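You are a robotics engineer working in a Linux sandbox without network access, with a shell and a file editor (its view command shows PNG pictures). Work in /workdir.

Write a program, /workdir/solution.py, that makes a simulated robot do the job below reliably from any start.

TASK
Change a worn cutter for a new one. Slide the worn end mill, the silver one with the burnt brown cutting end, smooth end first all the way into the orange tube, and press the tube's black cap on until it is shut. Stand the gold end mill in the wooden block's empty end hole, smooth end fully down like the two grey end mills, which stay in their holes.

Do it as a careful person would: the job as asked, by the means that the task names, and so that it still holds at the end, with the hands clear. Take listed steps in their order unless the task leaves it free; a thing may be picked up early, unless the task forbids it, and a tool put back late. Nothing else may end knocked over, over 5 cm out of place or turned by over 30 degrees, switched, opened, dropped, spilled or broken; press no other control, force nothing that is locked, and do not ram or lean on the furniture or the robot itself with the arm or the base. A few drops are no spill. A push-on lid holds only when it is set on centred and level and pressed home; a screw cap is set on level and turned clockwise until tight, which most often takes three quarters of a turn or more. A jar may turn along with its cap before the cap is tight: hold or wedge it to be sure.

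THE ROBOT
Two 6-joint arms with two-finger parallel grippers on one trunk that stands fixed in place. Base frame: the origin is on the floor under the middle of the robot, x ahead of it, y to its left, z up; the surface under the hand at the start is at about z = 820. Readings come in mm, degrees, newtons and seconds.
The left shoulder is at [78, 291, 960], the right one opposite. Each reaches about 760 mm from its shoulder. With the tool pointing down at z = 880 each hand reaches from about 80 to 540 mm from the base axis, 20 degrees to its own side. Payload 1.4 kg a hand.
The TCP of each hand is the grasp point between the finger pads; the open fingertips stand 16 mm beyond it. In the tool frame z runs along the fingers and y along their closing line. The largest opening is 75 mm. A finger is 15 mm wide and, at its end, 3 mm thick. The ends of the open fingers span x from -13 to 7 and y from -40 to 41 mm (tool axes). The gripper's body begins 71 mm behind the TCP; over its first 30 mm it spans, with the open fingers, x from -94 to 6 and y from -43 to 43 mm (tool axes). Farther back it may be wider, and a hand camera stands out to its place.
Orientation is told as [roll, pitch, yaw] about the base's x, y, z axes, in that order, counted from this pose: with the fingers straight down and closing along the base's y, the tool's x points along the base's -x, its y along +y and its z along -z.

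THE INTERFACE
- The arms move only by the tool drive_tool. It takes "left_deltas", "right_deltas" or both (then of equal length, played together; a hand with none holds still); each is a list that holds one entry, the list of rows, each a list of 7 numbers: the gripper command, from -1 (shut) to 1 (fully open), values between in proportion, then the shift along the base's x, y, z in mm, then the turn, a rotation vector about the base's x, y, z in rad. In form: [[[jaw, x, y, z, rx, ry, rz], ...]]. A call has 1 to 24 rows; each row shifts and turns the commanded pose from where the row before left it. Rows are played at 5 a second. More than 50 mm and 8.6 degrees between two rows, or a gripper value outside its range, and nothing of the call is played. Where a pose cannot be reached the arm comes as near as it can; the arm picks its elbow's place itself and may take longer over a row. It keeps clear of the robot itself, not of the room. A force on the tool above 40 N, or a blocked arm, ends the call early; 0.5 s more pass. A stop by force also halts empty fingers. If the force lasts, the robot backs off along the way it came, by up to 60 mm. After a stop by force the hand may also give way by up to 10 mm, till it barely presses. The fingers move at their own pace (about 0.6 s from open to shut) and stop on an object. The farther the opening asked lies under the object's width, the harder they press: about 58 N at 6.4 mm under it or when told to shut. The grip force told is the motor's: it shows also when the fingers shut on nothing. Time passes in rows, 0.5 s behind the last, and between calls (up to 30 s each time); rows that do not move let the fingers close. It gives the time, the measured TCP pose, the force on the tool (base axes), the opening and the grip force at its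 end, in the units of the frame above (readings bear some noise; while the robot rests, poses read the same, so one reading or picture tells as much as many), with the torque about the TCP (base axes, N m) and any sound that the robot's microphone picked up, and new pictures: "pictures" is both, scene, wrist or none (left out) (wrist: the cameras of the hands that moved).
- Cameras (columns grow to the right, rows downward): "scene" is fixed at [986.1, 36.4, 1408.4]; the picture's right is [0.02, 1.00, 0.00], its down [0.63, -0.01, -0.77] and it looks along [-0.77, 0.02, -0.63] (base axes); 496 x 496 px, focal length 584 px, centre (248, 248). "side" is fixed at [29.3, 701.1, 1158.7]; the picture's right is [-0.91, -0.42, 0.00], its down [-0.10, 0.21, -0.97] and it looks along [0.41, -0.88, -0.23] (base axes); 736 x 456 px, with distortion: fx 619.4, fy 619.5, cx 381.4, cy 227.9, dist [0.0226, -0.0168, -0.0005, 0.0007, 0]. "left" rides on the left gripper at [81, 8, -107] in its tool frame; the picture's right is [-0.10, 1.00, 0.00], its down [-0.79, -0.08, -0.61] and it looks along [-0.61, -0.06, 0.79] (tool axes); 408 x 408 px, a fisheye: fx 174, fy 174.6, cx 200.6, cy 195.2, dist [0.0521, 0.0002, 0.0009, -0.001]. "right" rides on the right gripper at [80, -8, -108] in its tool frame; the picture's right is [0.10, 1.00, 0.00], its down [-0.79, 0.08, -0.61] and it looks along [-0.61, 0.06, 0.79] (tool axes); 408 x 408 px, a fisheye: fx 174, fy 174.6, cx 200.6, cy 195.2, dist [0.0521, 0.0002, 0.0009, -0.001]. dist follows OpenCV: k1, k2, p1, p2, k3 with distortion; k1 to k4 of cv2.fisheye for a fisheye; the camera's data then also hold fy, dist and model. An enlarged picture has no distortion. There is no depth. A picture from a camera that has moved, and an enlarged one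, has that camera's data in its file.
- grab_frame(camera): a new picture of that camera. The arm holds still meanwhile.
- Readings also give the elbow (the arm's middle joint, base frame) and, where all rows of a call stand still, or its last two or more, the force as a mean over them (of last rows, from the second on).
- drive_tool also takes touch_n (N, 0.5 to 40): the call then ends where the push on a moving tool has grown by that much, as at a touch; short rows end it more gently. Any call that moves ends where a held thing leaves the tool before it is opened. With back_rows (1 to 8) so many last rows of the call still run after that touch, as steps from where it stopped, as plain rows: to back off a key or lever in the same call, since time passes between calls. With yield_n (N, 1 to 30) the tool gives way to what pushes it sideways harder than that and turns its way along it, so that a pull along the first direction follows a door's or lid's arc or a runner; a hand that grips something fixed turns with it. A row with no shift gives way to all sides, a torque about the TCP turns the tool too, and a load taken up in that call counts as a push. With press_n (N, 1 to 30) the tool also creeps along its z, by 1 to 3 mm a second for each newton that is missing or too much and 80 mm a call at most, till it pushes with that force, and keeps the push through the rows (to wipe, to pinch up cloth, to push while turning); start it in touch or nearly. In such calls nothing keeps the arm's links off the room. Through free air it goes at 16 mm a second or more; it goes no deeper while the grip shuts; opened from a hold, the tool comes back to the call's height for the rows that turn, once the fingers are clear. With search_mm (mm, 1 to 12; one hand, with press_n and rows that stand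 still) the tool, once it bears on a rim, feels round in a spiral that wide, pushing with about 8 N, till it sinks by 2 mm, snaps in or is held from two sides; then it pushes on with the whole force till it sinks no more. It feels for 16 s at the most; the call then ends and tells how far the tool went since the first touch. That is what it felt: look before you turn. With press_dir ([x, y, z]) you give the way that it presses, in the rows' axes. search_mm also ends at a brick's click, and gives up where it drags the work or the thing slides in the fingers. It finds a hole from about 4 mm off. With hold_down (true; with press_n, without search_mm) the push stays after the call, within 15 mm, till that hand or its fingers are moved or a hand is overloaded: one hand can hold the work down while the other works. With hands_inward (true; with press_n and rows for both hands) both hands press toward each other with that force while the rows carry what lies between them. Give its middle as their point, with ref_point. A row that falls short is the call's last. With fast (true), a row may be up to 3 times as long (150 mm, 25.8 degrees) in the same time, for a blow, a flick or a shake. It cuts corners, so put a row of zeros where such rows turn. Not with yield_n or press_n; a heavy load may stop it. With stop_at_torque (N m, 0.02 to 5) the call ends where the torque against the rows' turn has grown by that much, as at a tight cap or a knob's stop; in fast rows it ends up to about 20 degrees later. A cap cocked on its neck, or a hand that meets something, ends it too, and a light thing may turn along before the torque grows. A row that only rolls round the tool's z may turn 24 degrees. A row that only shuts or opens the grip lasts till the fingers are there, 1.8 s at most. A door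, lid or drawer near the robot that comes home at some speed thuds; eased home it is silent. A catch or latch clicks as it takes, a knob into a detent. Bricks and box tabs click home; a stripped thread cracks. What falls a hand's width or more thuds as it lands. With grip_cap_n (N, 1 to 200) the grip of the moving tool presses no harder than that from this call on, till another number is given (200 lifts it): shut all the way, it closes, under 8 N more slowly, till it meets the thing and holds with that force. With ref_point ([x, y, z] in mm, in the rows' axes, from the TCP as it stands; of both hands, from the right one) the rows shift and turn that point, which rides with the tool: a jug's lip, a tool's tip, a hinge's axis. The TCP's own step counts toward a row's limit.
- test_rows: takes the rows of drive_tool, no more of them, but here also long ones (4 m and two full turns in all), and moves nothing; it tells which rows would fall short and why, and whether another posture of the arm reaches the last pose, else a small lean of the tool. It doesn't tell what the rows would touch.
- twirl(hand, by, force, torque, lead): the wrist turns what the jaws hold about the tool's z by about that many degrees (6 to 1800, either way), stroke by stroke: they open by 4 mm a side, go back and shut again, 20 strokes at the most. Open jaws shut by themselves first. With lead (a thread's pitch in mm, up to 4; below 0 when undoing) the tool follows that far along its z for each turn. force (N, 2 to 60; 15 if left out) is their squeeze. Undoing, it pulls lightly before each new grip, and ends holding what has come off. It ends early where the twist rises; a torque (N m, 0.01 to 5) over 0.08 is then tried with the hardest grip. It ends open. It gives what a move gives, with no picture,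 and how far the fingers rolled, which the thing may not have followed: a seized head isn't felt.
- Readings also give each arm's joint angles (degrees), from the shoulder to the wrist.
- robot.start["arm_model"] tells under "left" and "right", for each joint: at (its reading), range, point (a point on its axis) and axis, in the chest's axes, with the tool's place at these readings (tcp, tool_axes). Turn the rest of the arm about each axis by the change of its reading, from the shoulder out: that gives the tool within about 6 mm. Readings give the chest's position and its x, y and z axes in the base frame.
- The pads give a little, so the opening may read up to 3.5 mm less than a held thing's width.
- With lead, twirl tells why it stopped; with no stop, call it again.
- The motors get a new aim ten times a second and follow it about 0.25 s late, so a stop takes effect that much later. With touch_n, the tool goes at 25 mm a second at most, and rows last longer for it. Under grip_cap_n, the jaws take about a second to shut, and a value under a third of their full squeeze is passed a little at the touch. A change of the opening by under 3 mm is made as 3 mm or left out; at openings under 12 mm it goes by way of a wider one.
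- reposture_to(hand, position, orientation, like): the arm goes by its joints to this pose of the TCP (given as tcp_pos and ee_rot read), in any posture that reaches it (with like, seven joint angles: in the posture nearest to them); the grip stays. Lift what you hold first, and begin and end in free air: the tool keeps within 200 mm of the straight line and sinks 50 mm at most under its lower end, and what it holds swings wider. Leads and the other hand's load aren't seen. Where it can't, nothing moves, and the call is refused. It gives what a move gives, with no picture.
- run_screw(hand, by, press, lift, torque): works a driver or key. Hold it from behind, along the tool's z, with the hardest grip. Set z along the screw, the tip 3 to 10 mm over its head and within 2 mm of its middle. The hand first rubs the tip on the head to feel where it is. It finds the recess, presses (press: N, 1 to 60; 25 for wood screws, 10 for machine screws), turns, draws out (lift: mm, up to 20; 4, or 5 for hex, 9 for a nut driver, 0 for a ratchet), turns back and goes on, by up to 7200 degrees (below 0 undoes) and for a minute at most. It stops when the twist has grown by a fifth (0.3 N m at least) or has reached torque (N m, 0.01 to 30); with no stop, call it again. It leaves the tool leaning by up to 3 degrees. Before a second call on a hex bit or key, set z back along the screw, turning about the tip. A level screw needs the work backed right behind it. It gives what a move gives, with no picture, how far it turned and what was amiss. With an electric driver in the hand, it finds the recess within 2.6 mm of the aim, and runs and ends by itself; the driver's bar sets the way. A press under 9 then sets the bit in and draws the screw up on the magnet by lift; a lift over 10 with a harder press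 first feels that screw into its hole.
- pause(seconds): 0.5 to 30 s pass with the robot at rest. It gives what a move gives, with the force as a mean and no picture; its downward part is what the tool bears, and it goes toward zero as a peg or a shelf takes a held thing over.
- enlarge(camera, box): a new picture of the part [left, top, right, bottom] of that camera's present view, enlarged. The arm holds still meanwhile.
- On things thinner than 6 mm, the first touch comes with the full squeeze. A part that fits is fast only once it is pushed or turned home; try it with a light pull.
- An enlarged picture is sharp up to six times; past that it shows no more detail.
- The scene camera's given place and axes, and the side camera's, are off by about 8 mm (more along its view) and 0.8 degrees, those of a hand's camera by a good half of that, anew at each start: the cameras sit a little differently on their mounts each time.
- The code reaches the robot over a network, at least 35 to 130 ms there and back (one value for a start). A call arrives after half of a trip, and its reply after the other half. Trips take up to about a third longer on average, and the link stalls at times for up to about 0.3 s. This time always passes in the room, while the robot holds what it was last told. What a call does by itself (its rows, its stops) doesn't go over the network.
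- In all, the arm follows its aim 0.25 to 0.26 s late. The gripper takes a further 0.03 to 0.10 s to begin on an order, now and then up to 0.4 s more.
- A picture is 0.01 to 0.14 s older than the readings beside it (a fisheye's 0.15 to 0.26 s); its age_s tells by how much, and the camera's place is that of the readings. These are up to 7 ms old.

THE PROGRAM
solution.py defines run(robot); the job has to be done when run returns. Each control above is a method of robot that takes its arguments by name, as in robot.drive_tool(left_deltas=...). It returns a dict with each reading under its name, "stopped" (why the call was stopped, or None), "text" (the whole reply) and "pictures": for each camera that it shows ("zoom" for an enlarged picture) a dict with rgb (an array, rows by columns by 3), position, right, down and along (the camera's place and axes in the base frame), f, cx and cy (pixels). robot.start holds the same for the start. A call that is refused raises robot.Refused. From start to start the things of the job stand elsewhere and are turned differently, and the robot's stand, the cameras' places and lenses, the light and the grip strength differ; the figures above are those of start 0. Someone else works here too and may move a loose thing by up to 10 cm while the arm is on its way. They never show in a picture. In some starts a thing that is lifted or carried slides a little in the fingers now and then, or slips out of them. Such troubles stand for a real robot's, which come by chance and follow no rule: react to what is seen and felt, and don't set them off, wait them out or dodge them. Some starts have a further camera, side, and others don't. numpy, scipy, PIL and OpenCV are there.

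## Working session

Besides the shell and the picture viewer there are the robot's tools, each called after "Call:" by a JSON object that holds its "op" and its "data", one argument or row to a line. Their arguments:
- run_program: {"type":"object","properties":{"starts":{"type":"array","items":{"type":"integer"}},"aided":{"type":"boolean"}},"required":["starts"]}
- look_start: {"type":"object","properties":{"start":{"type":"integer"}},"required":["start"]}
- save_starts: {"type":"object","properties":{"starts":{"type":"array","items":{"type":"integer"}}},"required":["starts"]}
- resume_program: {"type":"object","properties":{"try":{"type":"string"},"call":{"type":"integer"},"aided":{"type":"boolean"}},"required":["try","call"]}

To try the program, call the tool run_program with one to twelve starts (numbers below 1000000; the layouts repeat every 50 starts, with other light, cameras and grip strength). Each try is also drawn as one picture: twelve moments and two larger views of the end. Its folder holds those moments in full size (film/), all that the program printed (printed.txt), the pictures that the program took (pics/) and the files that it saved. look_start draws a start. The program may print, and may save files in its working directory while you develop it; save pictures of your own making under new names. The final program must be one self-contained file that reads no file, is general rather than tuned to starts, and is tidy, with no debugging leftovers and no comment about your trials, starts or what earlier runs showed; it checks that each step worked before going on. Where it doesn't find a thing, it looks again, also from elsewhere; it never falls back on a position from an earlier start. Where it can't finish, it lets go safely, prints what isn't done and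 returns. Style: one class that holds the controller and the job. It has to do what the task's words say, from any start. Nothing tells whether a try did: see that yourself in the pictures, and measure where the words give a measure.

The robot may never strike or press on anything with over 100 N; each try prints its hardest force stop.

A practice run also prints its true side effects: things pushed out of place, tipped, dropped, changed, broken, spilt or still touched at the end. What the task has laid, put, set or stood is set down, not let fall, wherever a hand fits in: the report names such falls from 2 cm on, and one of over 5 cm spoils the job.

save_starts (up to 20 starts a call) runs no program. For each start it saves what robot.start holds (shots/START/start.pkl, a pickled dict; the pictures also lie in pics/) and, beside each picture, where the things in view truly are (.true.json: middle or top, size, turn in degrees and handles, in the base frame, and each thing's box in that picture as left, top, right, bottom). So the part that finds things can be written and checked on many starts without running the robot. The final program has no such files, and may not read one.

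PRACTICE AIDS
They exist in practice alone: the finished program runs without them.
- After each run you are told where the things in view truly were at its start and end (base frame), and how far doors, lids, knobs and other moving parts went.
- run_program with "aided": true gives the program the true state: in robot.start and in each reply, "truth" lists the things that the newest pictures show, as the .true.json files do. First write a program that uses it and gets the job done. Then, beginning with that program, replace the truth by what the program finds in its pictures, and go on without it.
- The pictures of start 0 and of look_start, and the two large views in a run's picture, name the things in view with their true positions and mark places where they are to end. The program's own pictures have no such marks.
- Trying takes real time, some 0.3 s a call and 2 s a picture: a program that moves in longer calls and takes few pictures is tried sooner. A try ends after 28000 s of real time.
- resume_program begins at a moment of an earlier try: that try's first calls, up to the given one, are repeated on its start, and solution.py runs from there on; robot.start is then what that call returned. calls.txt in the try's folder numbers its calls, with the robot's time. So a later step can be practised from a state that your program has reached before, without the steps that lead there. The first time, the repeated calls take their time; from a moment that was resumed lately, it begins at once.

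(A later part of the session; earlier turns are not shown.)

```bash
cd /workdir && ls && cat base_exp.py && sed -n '/^def run/,$p' solution.py
```

```text
a.png
b.png
base_exp.py
c.png
kin.py
kin2.py
lg.py
m0.png
m1.png
mont.py
pics
runs
shots
solution.py
start0
summ.py
import numpy as np, cv2, pickle
from scipy.spatial.transform import Rotation as Rot
np.set_printoptions(precision=1,suppress=True,linewidth=200)
R0=np.diag([-1.,1,-1]); UP=np.array([0,0,1.])
def rz(a): c,s=np.cos(np.radians(a)),np.sin(np.radians(a)); return np.array([[c,-s,0],[s,c,0],[0,0,1]])
def ry(a): c,s=np.cos(np.radians(a)),np.sin(np.radians(a)); return np.array([[c,0,s],[0,1,0],[-s,0,c]])
def rx(a): c,s=np.cos(np.radians(a)),np.sin(np.radians(a)); return np.array([[1,0,0],[0,c,-s],[0,s,c]])
def pose(head,tilt): return rz(head)@ry(-tilt)@R0
def hd(a): return rz(a)[:,0]
SIDE={'left':1,'right':-1}
def ik(side,p,R):
    W=np.array(p)-R@[44,0,166.3]-[60,300*side,960]
    psi=np.degrees(np.arctan2(W[1],W[0])); M=rz(-psi)@R@R0
    b=np.degrees(np.arcsin(-M[1,2])); P=np.degrees(np.arctan2(M[0,2],M[2,2])); c=np.degrees(np.arctan2(M[1,0],M[1,1]))
    r=np.hypot(W[0],W[1])-20+74*np.sin(np.radians(P)); h=W[2]+74*np.cos(np.radians(P))
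    L1,L2=264,np.hypot(245,60); d=np.hypot(r,h)
    e=np.arccos((d*d-L1*L1-L2*L2)/(2*L1*L2)); j2=np.degrees(np.arctan2(r,h)-np.arctan2(L2*np.sin(e),L1+L2*np.cos(e))); j3=np.degrees(e)+13.76
    return np.array([-side*psi,j2,j3,180+P-j2-j3,90+side*b,side*c])
def fk(side,q):
    B=rz(-side*q[0]); P=q[1]+q[2]+q[3]-180
    R=B@ry(P)@rx(side*(q[4]-90))@rz(side*q[5])@R0
    W=np.array([60,300*side,960])+B@(np.array([20,0,0])+ry(q[1])@[0,0,264]+ry(q[1]+q[2]-90)@[245,0,60]+ry(P)@[0,0,-74])
    return W+R@[44,0,166.3],R
class Ctl:
    def __init__(s,robot):
        s.robot=robot; s.r=robot.start; s.cmd={h:s.meas(h) for h in SIDE}; s.jaw={h:s.r[h+'_grip_width']/37.5-1 for h in SIDE}
        s.truth=robot.start.get('truth'); s.log=[]
    def meas(s,h): return np.array(s.r[h+'_tcp_pos'],float),Rot.from_euler('xyz',s.r[h+'_ee_rot'],degrees=True).as_matrix()@R0
    def drive(s,h,poses,**kw):
        for i in range(0,len(poses),24):
            rows=[]; p0,R_=s.cmd[h]
            for p,R in poses[i:i+24]:
                rows.append([float(np.clip(s.jaw[h],-1,1)),*map(float,p-p0),*map(float,Rot.from_matrix(R@R_.T).as_rotvec())]); p0,R_=p,R
            s.r=s.robot.drive_tool(**{h+'_deltas':[rows]},**kw); s.cmd[h]=(p0,R_); s.truth=s.r.get('truth',s.truth)
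            if s.r['stopped']:
                print('  STOP',s.r['stopped'],'| cmd',p0,'meas',s.meas(h)[0]); s.cmd[h]=s.meas(h); return s.r['stopped']
    def line(s,h,p,R=None,step=25,**kw):
        p0,Ra=s.cmd[h]; R=Ra if R is None else R; w=Rot.from_matrix(R@Ra.T).as_rotvec()
        n=int(max(np.linalg.norm(p-p0)/step,np.degrees(np.linalg.norm(w))/7))+1
        return s.drive(h,[(p0+(p-p0)*t,Rot.from_rotvec(w*t).as_matrix()@Ra) for t in np.arange(1,n+1)/n],**kw)
    def shift(s,h,d,**kw): return s.line(h,s.cmd[h][0]+d,**kw)
    def swing(s,h,p,R):
        a=ik(SIDE[h],*s.cmd[h]); b=ik(SIDE[h],p,R); assert np.isfinite(b).all()
        for n in range(2,200):
            P=[fk(SIDE[h],a+(b-a)*t) for t in np.arange(0,n+1)/n]
            if max(np.linalg.norm(x[0]-y[0]) for x,y in zip(P,P[1:]))<35 and max(Rot.from_matrix(x[1]@y[1].T).magnitude() for x,y in zip(P,P[1:]))<.13: break
        return s.drive(h,P[1:])
    def settle(s,h,p,R,tol=1.,n=4):
        for i in range(n):
            m,M=s.meas(h); e=p-m; w=Rot.from_matrix(R@M.T).as_rotvec()
            print('   settle',e,np.degrees(w))
            if np.linalg.norm(e)<tol and np.linalg.norm(w)<.012: break
            c,C=s.cmd[h]; s.line(h,c+e*.8,Rot.from_rotvec(w*.8).as_matrix()@C)
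    def grip(s,h,w,**kw):
        s.jaw[h]=w/37.5-1; s.drive(h,[s.cmd[h]]*2,**kw)
    def say(s,h,t=''):
        p,R=s.meas(h); print(t,h,'p',p,'cmd-p',s.cmd[h][0]-p,'rot',s.r[h+'_ee_rot'],'F',s.r[h+'_wrist_force'],'w',s.r[h+'_grip_width'],s.r[h+'_finger_force'],'t',s.r['time_s'])
    def thing(s,name,near=None):
        c=[t for t in s.truth if t['name']==name]
        if near is not None: c.sort(key=lambda t:np.linalg.norm(np.array(t.get('centre',t.get('top')))-near))
        return c[0]
    def snap(s,cam,box=None,tag=''):
        r=s.robot.grab_frame(camera=cam) if box is None else s.robot.enlarge(camera=cam,box=[int(b) for b in box])
        s.truth=r.get('truth',s.truth); p=r['pictures'][cam if box is None else 'zoom']
        s.log.append(dict(tag=tag,cam=cam,pic=p,truth=s.truth,pose={h:s.meas(h) for h in SIDE},width={h:s.r[h+'_grip_width'] for h in SIDE})); pickle.dump(s.log,open('log.pkl','wb'))
        return p
    def fixed_zoom(s,cam,X,h=50,tag=''):
        if not hasattr(s,'fx'): s.fx={}
        if cam not in s.fx: s.fx[cam]=s.robot.start['pictures'].get(cam) or s.snap(cam)
        p=s.fx[cam]; d=X-p['position']; u=p['cx']+p['f']*d@p['right']/(d@p['along']); v=p['cy']+p['f']*d@p['down']/(d@p['along'])
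        try: return s.snap(cam,[u-h,v-h,u+h,v+h],tag)
        except s.robot.Refused as e: print(e)
    def dither(s,h,amp=.8):
        sd=SIDE[h]; q0=ik(sd,*s.cmd[h]); s.drive(h,[fk(sd,q0+x*amp) for x in (1,-1,.8,-.7,.6,-.5,.4,-.3,.2,-.1,0)])
    def wzoom(s,h,tag,X=(25,0,25),half=60):
        d=np.array(X)-[79.8,7.8*SIDE[h],-107.2]; al=np.array([-.609,-.06*SIDE[h],.791]); ri=np.array([-.097*SIDE[h],.995,0]); dn=np.cross(al,ri)
        x,y,z=d@ri,d@dn,d@al; th=np.arctan2(np.hypot(x,y),z); r=174*th*(1+.0521*th*th)/max(np.hypot(x,y),1e-9)
        u,v=200.6+x*r,195.2+y*r
        return s.snap(h,[u-half,v-half,u+half,v+half],tag)
    def cen(s,name,near):
        s.snap('scene',None,'truth'); a=s.truth
        try: return np.array(s.thing(name,near)['centre']),s.thing(name,near)
        except IndexError:
            s.snap('side',None,'truth'); return np.array(s.thing(name,near)['centre']),s.thing(name,near)
    def touch(s,h,d,n=6,**kw): return s.shift(h,np.array([0,0,-float(d)]),step=4,touch_n=n,**kw)
    def regrasp(s,h,name,G,spot,tilt=15):
        R=pose(0,tilt); s.jaw[h]=0
        s.swing(h,G+[0,0,140],R); s.line(h,G+[0,0,75]); s.wzoom(h,name+' Ahigh',(10,0,60),70); s.line(h,G+[0,0,45]); s.settle(h,G+[0,0,45],R,2,2); s.wzoom(h,name+' Alow',(10,0,40),70)
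        s.touch(h,60); s.grip(h,0); z=s.meas(h)[0][2]
        s.shift(h,np.array([0,0,45.])); s.wzoom(h,name+' Aheld',(10,0,20),70)
        P=np.array([*spot,z+35]); R=pose(-100,tilt); s.swing(h,P,R); s.touch(h,60,5); s.grip(h,34); s.shift(h,np.array([0,0,80.]))
        G,t=s.cen(name,P); yaw=t['yaw']+90
        if np.cos(np.radians(yaw+100))<0: yaw+=180
        d=hd(yaw); R=pose(yaw+180,-20); P=G-d*33+[0,0,11]
        s.swing(h,P+[0,0,70],R); s.wzoom(h,name+' Bhigh',(10,0,80),70)
        s.line(h,P+[0,0,25]); s.settle(h,P+[0,0,25],R,1.5,3); s.wzoom(h,name+' Blow',(25,0,45),70)
        s.touch(h,50); s.wzoom(h,name+' Btouch',(30,0,25),70); s.grip(h,0); s.say(h,'B gripped')
        s.shift(h,np.array([0,0,60.])); s.wzoom(h,name+' Bheld',(35,0,28),60); s.shift(h,np.array([0,0,110.]))
    def over(s,h,name,T,R,tag,off,heights=(30,10)):
        "T: target top point; off: centre height above the low end"
        P=T+[0,0,2*off+50]-R[:,2]*[1,1,0]*(25 if off>20 else 0)
        s.swing(h,P,R); s.dither(h)
        for hh in heights:
            for i in range(3):
                C,t=s.cen(name,s.meas(h)[0]-[0,0,off]); e=T+[0,0,hh+off]-C; print(tag,hh,'err',e,t['tilt'])
                if np.abs(e).max()<1.1: break
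                s.shift(h,e); s.dither(h,.6)
            s.wzoom(h,f'{tag} {hh}',R.T@(np.array([0,0,-1.])*(70 if off>20 else 25))+[0,0,14],65)
            for cam in ('scene','side'): s.fixed_zoom(cam,T+[0,0,15],42,f'{tag} {hh}')
def run(robot):
    c=Ctl(robot); h='left'; 
    c.fx={'scene':c.snap('scene',None,'truth'),'side':c.snap('side',None,'truth')}
    c.shift(h,np.array([0,0,70.]))
    K=np.array([360,10,829.]); T=c.cen('end mill tube',K)[0]+[0,0,46]; print(T)
    R=pose(-50,30); c.jaw[h]=.7
    c.swing(h,K+[0,0,170],R); c.line(h,K+[0,0,50]); c.settle(h,K+[0,0,50],R,2,2); c.wzoom(h,'cap low',(10,0,40)); c.touch(h,60); c.wzoom(h,'cap touch',(0,0,10)); c.shift(h,np.array([0,0,5.])); c.grip(h,0,grip_cap_n=30); c.grip(h,0); c.say(h,'cap gripped'); c.fixed_zoom('side',K,42,'cap gripped')
    c.shift(h,np.array([0,0,150.])); c.wzoom(h,'cap held',(0,0,10),40)
    print(ik(1,T+[0,0,60],R))
    c.swing(h,T+[0,0,45],R); c.dither(h)
    for hh in (20,6):
        for i in range(4):
            C,t=c.cen('tube cap',T); e=T+[0,0,hh+9]-C; print(hh,'err',e,t['tilt'])
            if np.abs(e).max()<1.1: break
            c.shift(h,e); c.dither(h,.6)
        c.wzoom(h,f'cap over {hh}',(10,0,25),50)
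        for cam in ('scene','side'): c.fixed_zoom(cam,T+[0,0,15],42,f'cap over {hh}')
    def tell(t): c.say(h,t); print('   ',c.cen('tube cap',T)[1],'\n   ',c.thing('end mill tube')); c.fixed_zoom('side',T,42,t)
    c.touch(h,40,6); tell('cap touch'); c.wzoom(h,f'cap touch',(10,0,25),50)
    for n in (10,20,30):
        c.drive(h,[c.cmd[h]]*10,press_n=n,press_dir=[0,0,-1]); print(c.r['text'][-500:].split('chest axes')[-1]); c.cmd[h]=c.meas(h); tell(f'pressed {n}')
    c.grip(h,36); tell('open'); c.grip(h,60); c.shift(h,np.array([0,0,80.])); tell('done')
```

```bash
cd /workdir && ls runs runs/010_start3 && cat runs/010_start3/printed.txt | head -100
```

```text
runs:
003_start0
004_start0
005_start0
005_start1
007_start0
008_start3
009_start3
010_start3

runs/010_start3:
calls.txt
film
film.png
log.pkl
pics
printed.txt
solution.py
[ 405. -125.  912.]
   settle [ 3.8 -1.6 10.3] [-1.4 -1.2 -0.2]
   settle [ 2.  -2.7  9.8] [-1.2 -1.   0.1]
  STOP stopped in row 14 (left hand): the force on the tool changed by as much as was asked; the commanded pose now lies on the row's line, as far along as the tool got | cmd [364.6   6.6 835.1] meas [363.2   7.9 842. ]
cap gripped left p [360.7  10.5 842.2] cmd-p [ 2.5 -2.6  4.8] rot [-0.3, -30.1, -49.9] F [0.5, -0.1, 0.0] w 30.7 26.1 t 84.4
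[51.  50.8 35.6 63.6 90.5  0.9]
20 err [-2. -6.  2.] 2
20 err [ 0.  0. -3.] 2
20 err [-1.  1. -2.] 2
20 err [1. 0. 1.] 2
6 err [  1.   0. -13.] 2
6 err [0. 0. 6.] 2
6 err [ 0.  0. -8.] 2
6 err [0. 0. 1.] 2
  STOP stopped in row 2 (left hand): the force on the tool changed by as much as was asked; the commanded pose now lies on the row's line, as far along as the tool got | cmd [ 403. -130.  899.] meas [ 401.4 -127.7  939.4]
cap touch left p [ 401.4 -127.7  939.4] cmd-p [0. 0. 0.] rot [0.1, -29.2, -50.2] F [0.9, -0.6, 0.3] w 30.7 26.2 t 114.2
    {'name': 'tube cap', 'centre': [405.0, -125.0, 924.0], 'size': [32.0, 32.0, 18.0], 'yaw': -90.0, 'tilt': 2, 'foot_top_z': [915.0, 934.0]} 
    {'name': 'end mill tube', 'centre': [405.0, -125.0, 866.0], 'size': [24.0, 24.0, 92.0], 'yaw': -136.0, 'tilt': 0, 'foot_top_z': [820.0, 912.0]}
: [[1.0, 0.0, 0.0001], [0.0, 1.0, 0.0], [-0.0001, 0.0, 1.0]]
pressed 10 left p [ 405.5 -133.8  922.6] cmd-p [0. 0. 0.] rot [-0.1, -32.0, -50.2] F [4.2, -5.4, 5.2] w 30.7 27.2 t 117.0
    {'name': 'tube cap', 'centre': [409.0, -131.0, 909.0], 'size': [32.0, 32.0, 18.0], 'yaw': -90.0, 'tilt': 2, 'foot_top_z': [899.0, 918.0]} 
    {'name': 'end mill tube', 'centre': [407.0, -129.0, 867.0], 'size': [24.0, 24.0, 92.0], 'yaw': -136.0, 'tilt': 5, 'foot_top_z': [820.0, 914.0]}
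: [[1.0, 0.0, 0.0001], [0.0, 1.0, 0.0], [-0.0001, 0.0, 1.0]]
pressed 20 left p [ 426.2 -159.7  915.2] cmd-p [0. 0. 0.] rot [-0.4, -41.5, -49.9] F [2.4, -3.9, 9.5] w 30.7 26.7 t 119.9
    {'name': 'tube cap', 'centre': [430.0, -157.0, 903.0], 'size': [32.0, 32.0, 18.0], 'yaw': -94.0, 'tilt': 17, 'foot_top_z': [888.0, 918.0]} 
    {'name': 'end mill tube', 'centre': [419.0, -143.0, 866.0], 'size': [24.0, 24.0, 92.0], 'yaw': -137.0, 'tilt': 26, 'foot_top_z': [819.0, 913.0]}
: [[1.0, 0.0, 0.0002], [0.0, 1.0, -0.0001], [-0.0002, 0.0001, 1.0]]
pressed 30 left p [ 418.  -150.   842.9] cmd-p [0. 0. 0.] rot [-0.2, -36.8, -50.1] F [2.6, -2.6, 10.3] w 30.7 26.1 t 122.6
    {'name': 'tube cap', 'centre': [420.0, -144.0, 836.0], 'size': [32.0, 32.0, 18.0], 'yaw': -136.0, 'tilt': 84, 'foot_top_z': [813.0, 859.0]} 
    {'name': 'end mill tube', 'centre': [393.0, -110.0, 834.0], 'size': [24.0, 24.0, 92.0], 'yaw': -142.0, 'tilt': 87, 'foot_top_z': [819.0, 849.0]}
open left p [ 417.8 -149.8  842.4] cmd-p [ 0.2 -0.2  0.5] rot [-0.2, -36.7, -50.1] F [-0.1, -0.5, 9.2] w 35.8 0.1 t 123.8
    {'name': 'tube cap', 'centre': [419.0, -146.0, 836.0], 'size': [32.0, 32.0, 18.0], 'yaw': -140.0, 'tilt': 88, 'foot_top_z': [813.0, 858.0]} 
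    {'name': 'end mill tube', 'centre': [392.0, -111.0, 833.0], 'size': [24.0, 24.0, 92.0], 'yaw': -141.0, 'tilt': 88, 'foot_top_z': [818.0, 849.0]}
done left p [ 401.5 -123.5  863.3] cmd-p [ 16.5 -26.5  59.6] rot [0.2, -27.9, -49.6] F [-3.1, 5.1, -2.7] w 59.8 0.0 t 126.5
    {'name': 'tube cap', 'centre': [419.0, -146.0, 836.0], 'size': [32.0, 32.0, 18.0], 'yaw': -140.0, 'tilt': 88, 'foot_top_z': [813.0, 858.0]} 
    {'name': 'end mill tube', 'centre': [392.0, -111.0, 833.0], 'size': [24.0, 24.0, 92.0], 'yaw': -141.0, 'tilt': 88, 'foot_top_z': [818.0, 849.0]}
```

```bash
cd /workdir && cat lg.py && python lg.py '.*' 5 300 runs/010_start3 && cat runs/010_start3/calls.txt | tail -30
```

```text
import pickle,sys,re
from PIL import Image, ImageDraw
def show(runs,pat,out='a.png',cols=4,size=450,cam=None):
    ims=[]
    for r in runs:
        for i,e in enumerate(pickle.load(open(f'runs/{r}/log.pkl','rb'))):
            if re.search(pat,e['tag']+' '+e['cam']) and e['tag']!='truth':
                im=Image.fromarray(e['pic']['rgb']); 
                if im.width>im.height: im=im.crop(((im.width-im.height)//2,0,(im.width+im.height)//2,im.height))
                im=im.resize((size,size),Image.LANCZOS); ImageDraw.Draw(im).text((3,3),f"{r} {i} {e['tag']} {e['cam']} f{e['pic']['f']:.0f}",fill=(255,255,0)); ims.append(im)
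    W=Image.new('RGB',(size*cols,size*((len(ims)+cols-1)//cols)))
    for k,i in enumerate(ims): W.paste(i,(size*(k%cols),size*(k//cols)))
    W.save(out)
if __name__=='__main__': show(sys.argv[4:],sys.argv[1],'a.png',int(sys.argv[2]),int(sys.argv[3]))Traceback (most recent call last):
  File "/workdir/lg.py", line 14, in <module>
    if __name__=='__main__': show(sys.argv[4:],sys.argv[1],'a.png',int(sys.argv[2]),int(sys.argv[3]))
                             ~~~~^^^^^^^^^^^^^^^^^^^^^^^^^^^^^^^^^^^^^^^^^^^^^^^^^^^^^^^^^^^^^^^^^^^^
  File "/workdir/lg.py", line 6, in show
    for i,e in enumerate(pickle.load(open(f'runs/{r}/log.pkl','rb'))):
                                     ~~~~^^^^^^^^^^^^^^^^^^^^^^^^^^
FileNotFoundError: [Errno 2] No such file or directory: 'runs/runs/010_start3/log.pkl'
```

View /workdir/a.png

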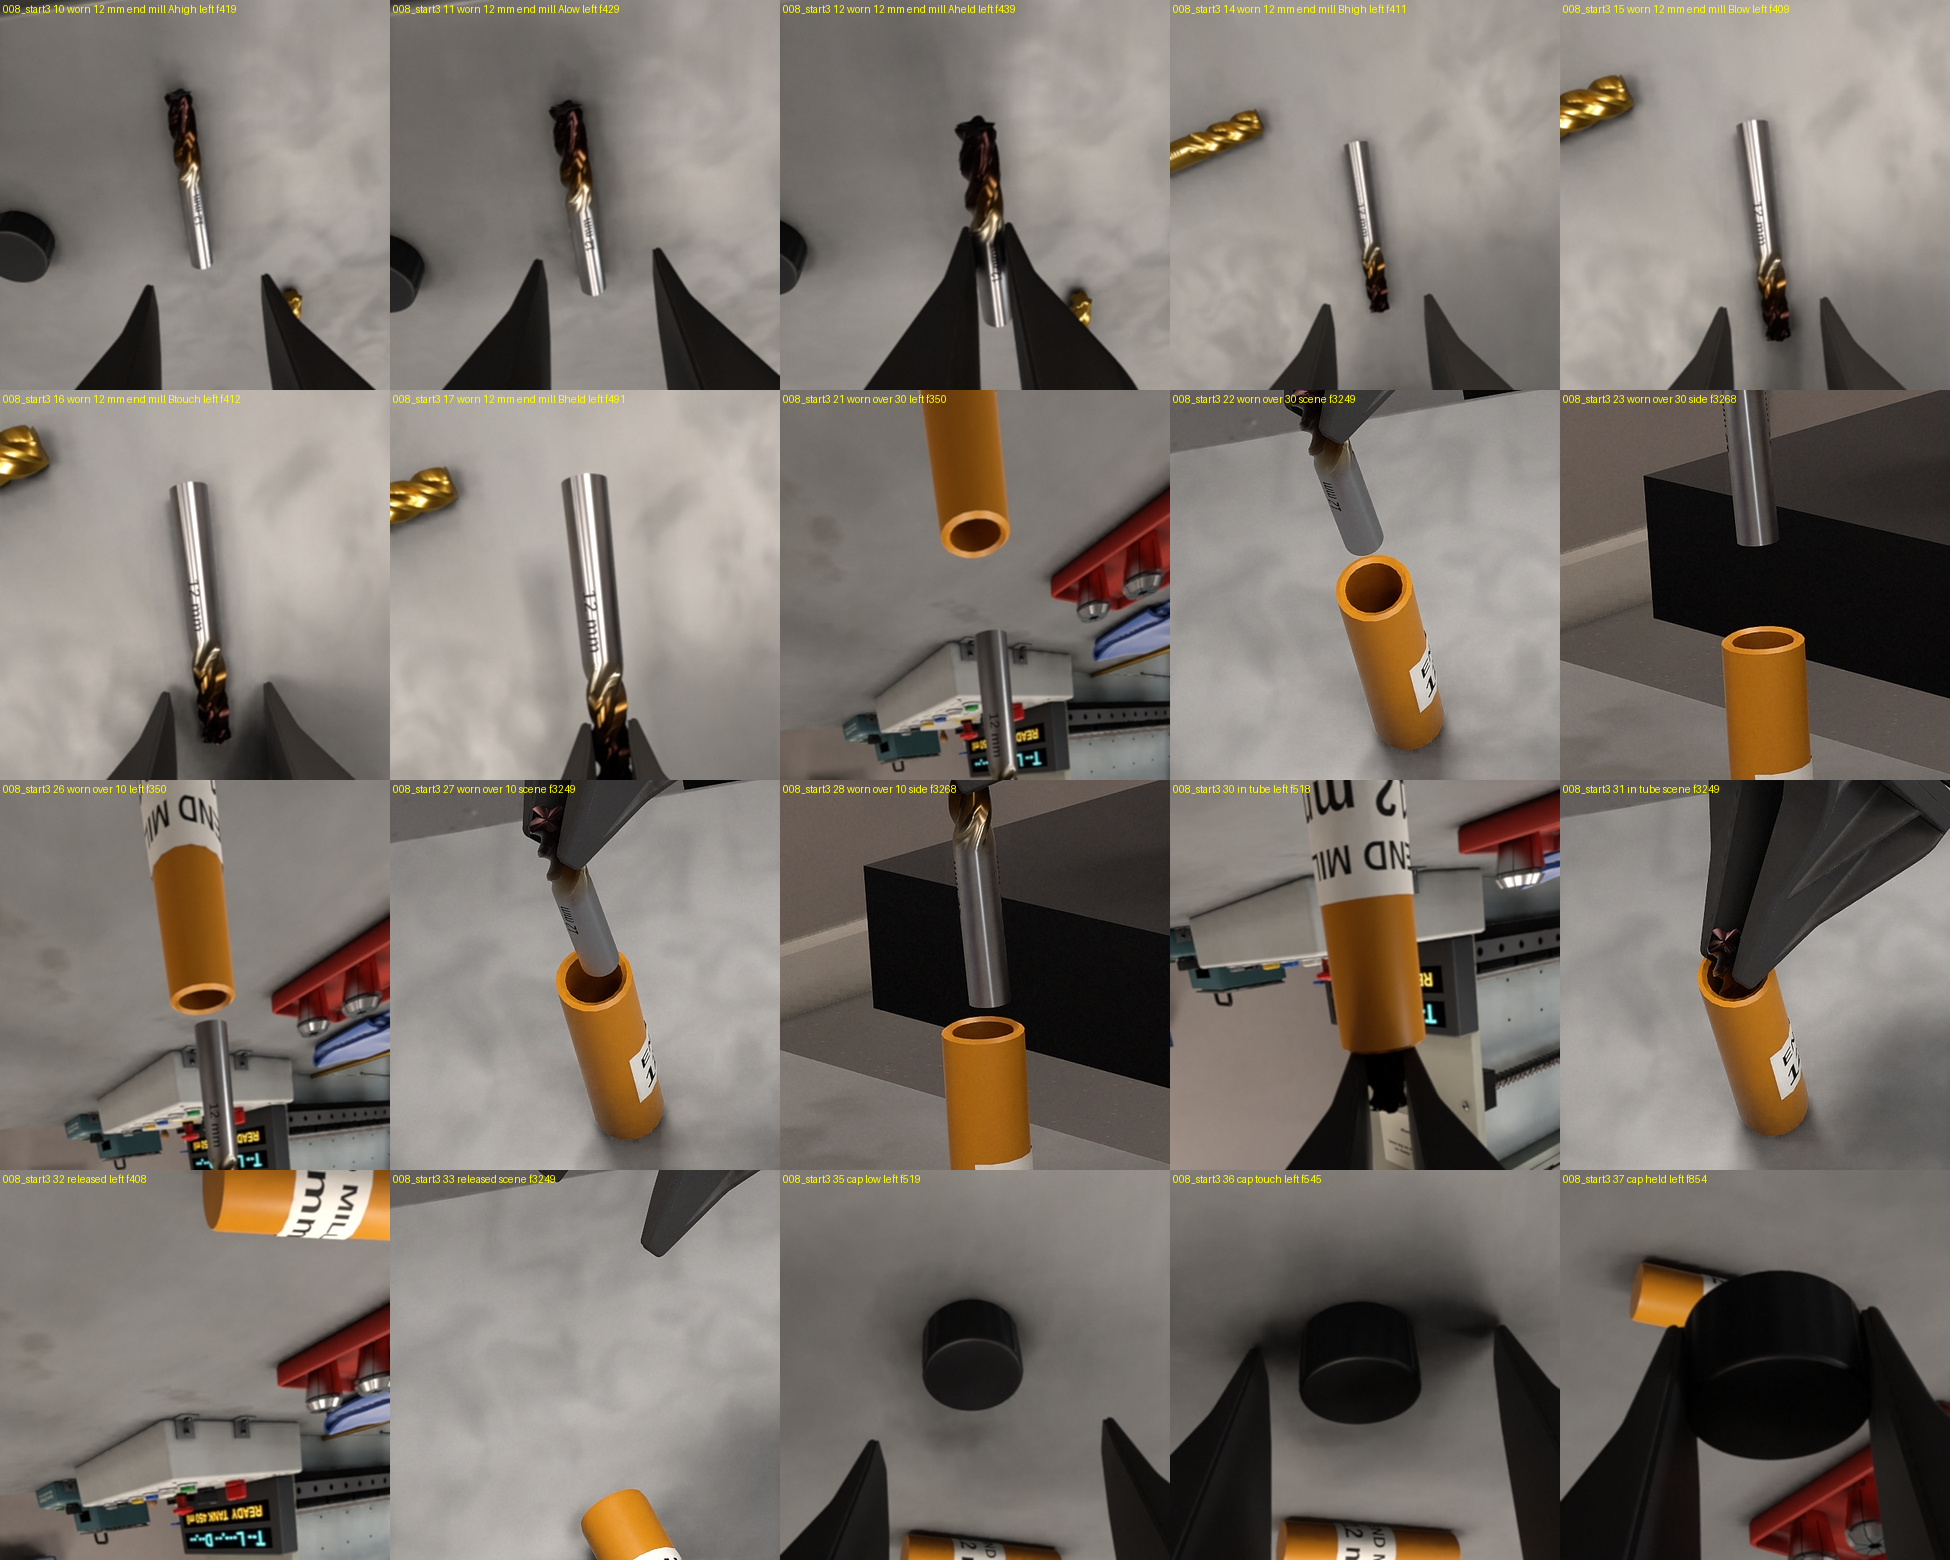

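View /workdir/start0/pics/000_scene.png

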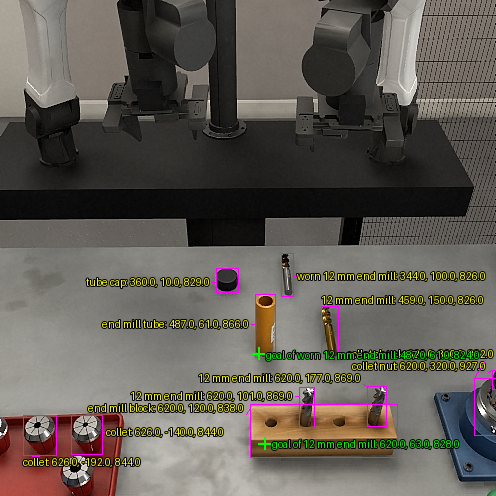

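```bash
cd /workdir && python lg.py '.*' 5 330 010_start3 && cat runs/010_start3/calls.txt | tail -30
```

```text
109 105.8 s grab_frame
110 106.6 s drive_tool
111 109.3 s drive_tool
112 109.4 s grab_frame
113 110.2 s drive_tool
114 113.0 s drive_tool
115 113.0 s grab_frame
116 113.1 s enlarge
117 113.2 s enlarge
118 113.2 s enlarge
119 114.2 s drive_tool
120 114.3 s grab_frame
121 114.3 s enlarge
122 114.4 s enlarge
123 117.0 s drive_tool
124 117.2 s grab_frame
125 117.3 s enlarge
126 119.9 s drive_tool
127 119.9 s grab_frame
128 120.0 s enlarge
129 122.6 s drive_tool
130 122.7 s grab_frame
131 122.8 s enlarge
132 123.8 s drive_tool
133 123.8 s grab_frame
134 123.9 s enlarge
135 125.1 s drive_tool
136 126.5 s drive_tool
137 126.5 s grab_frame
138 126.6 s enlarge
```

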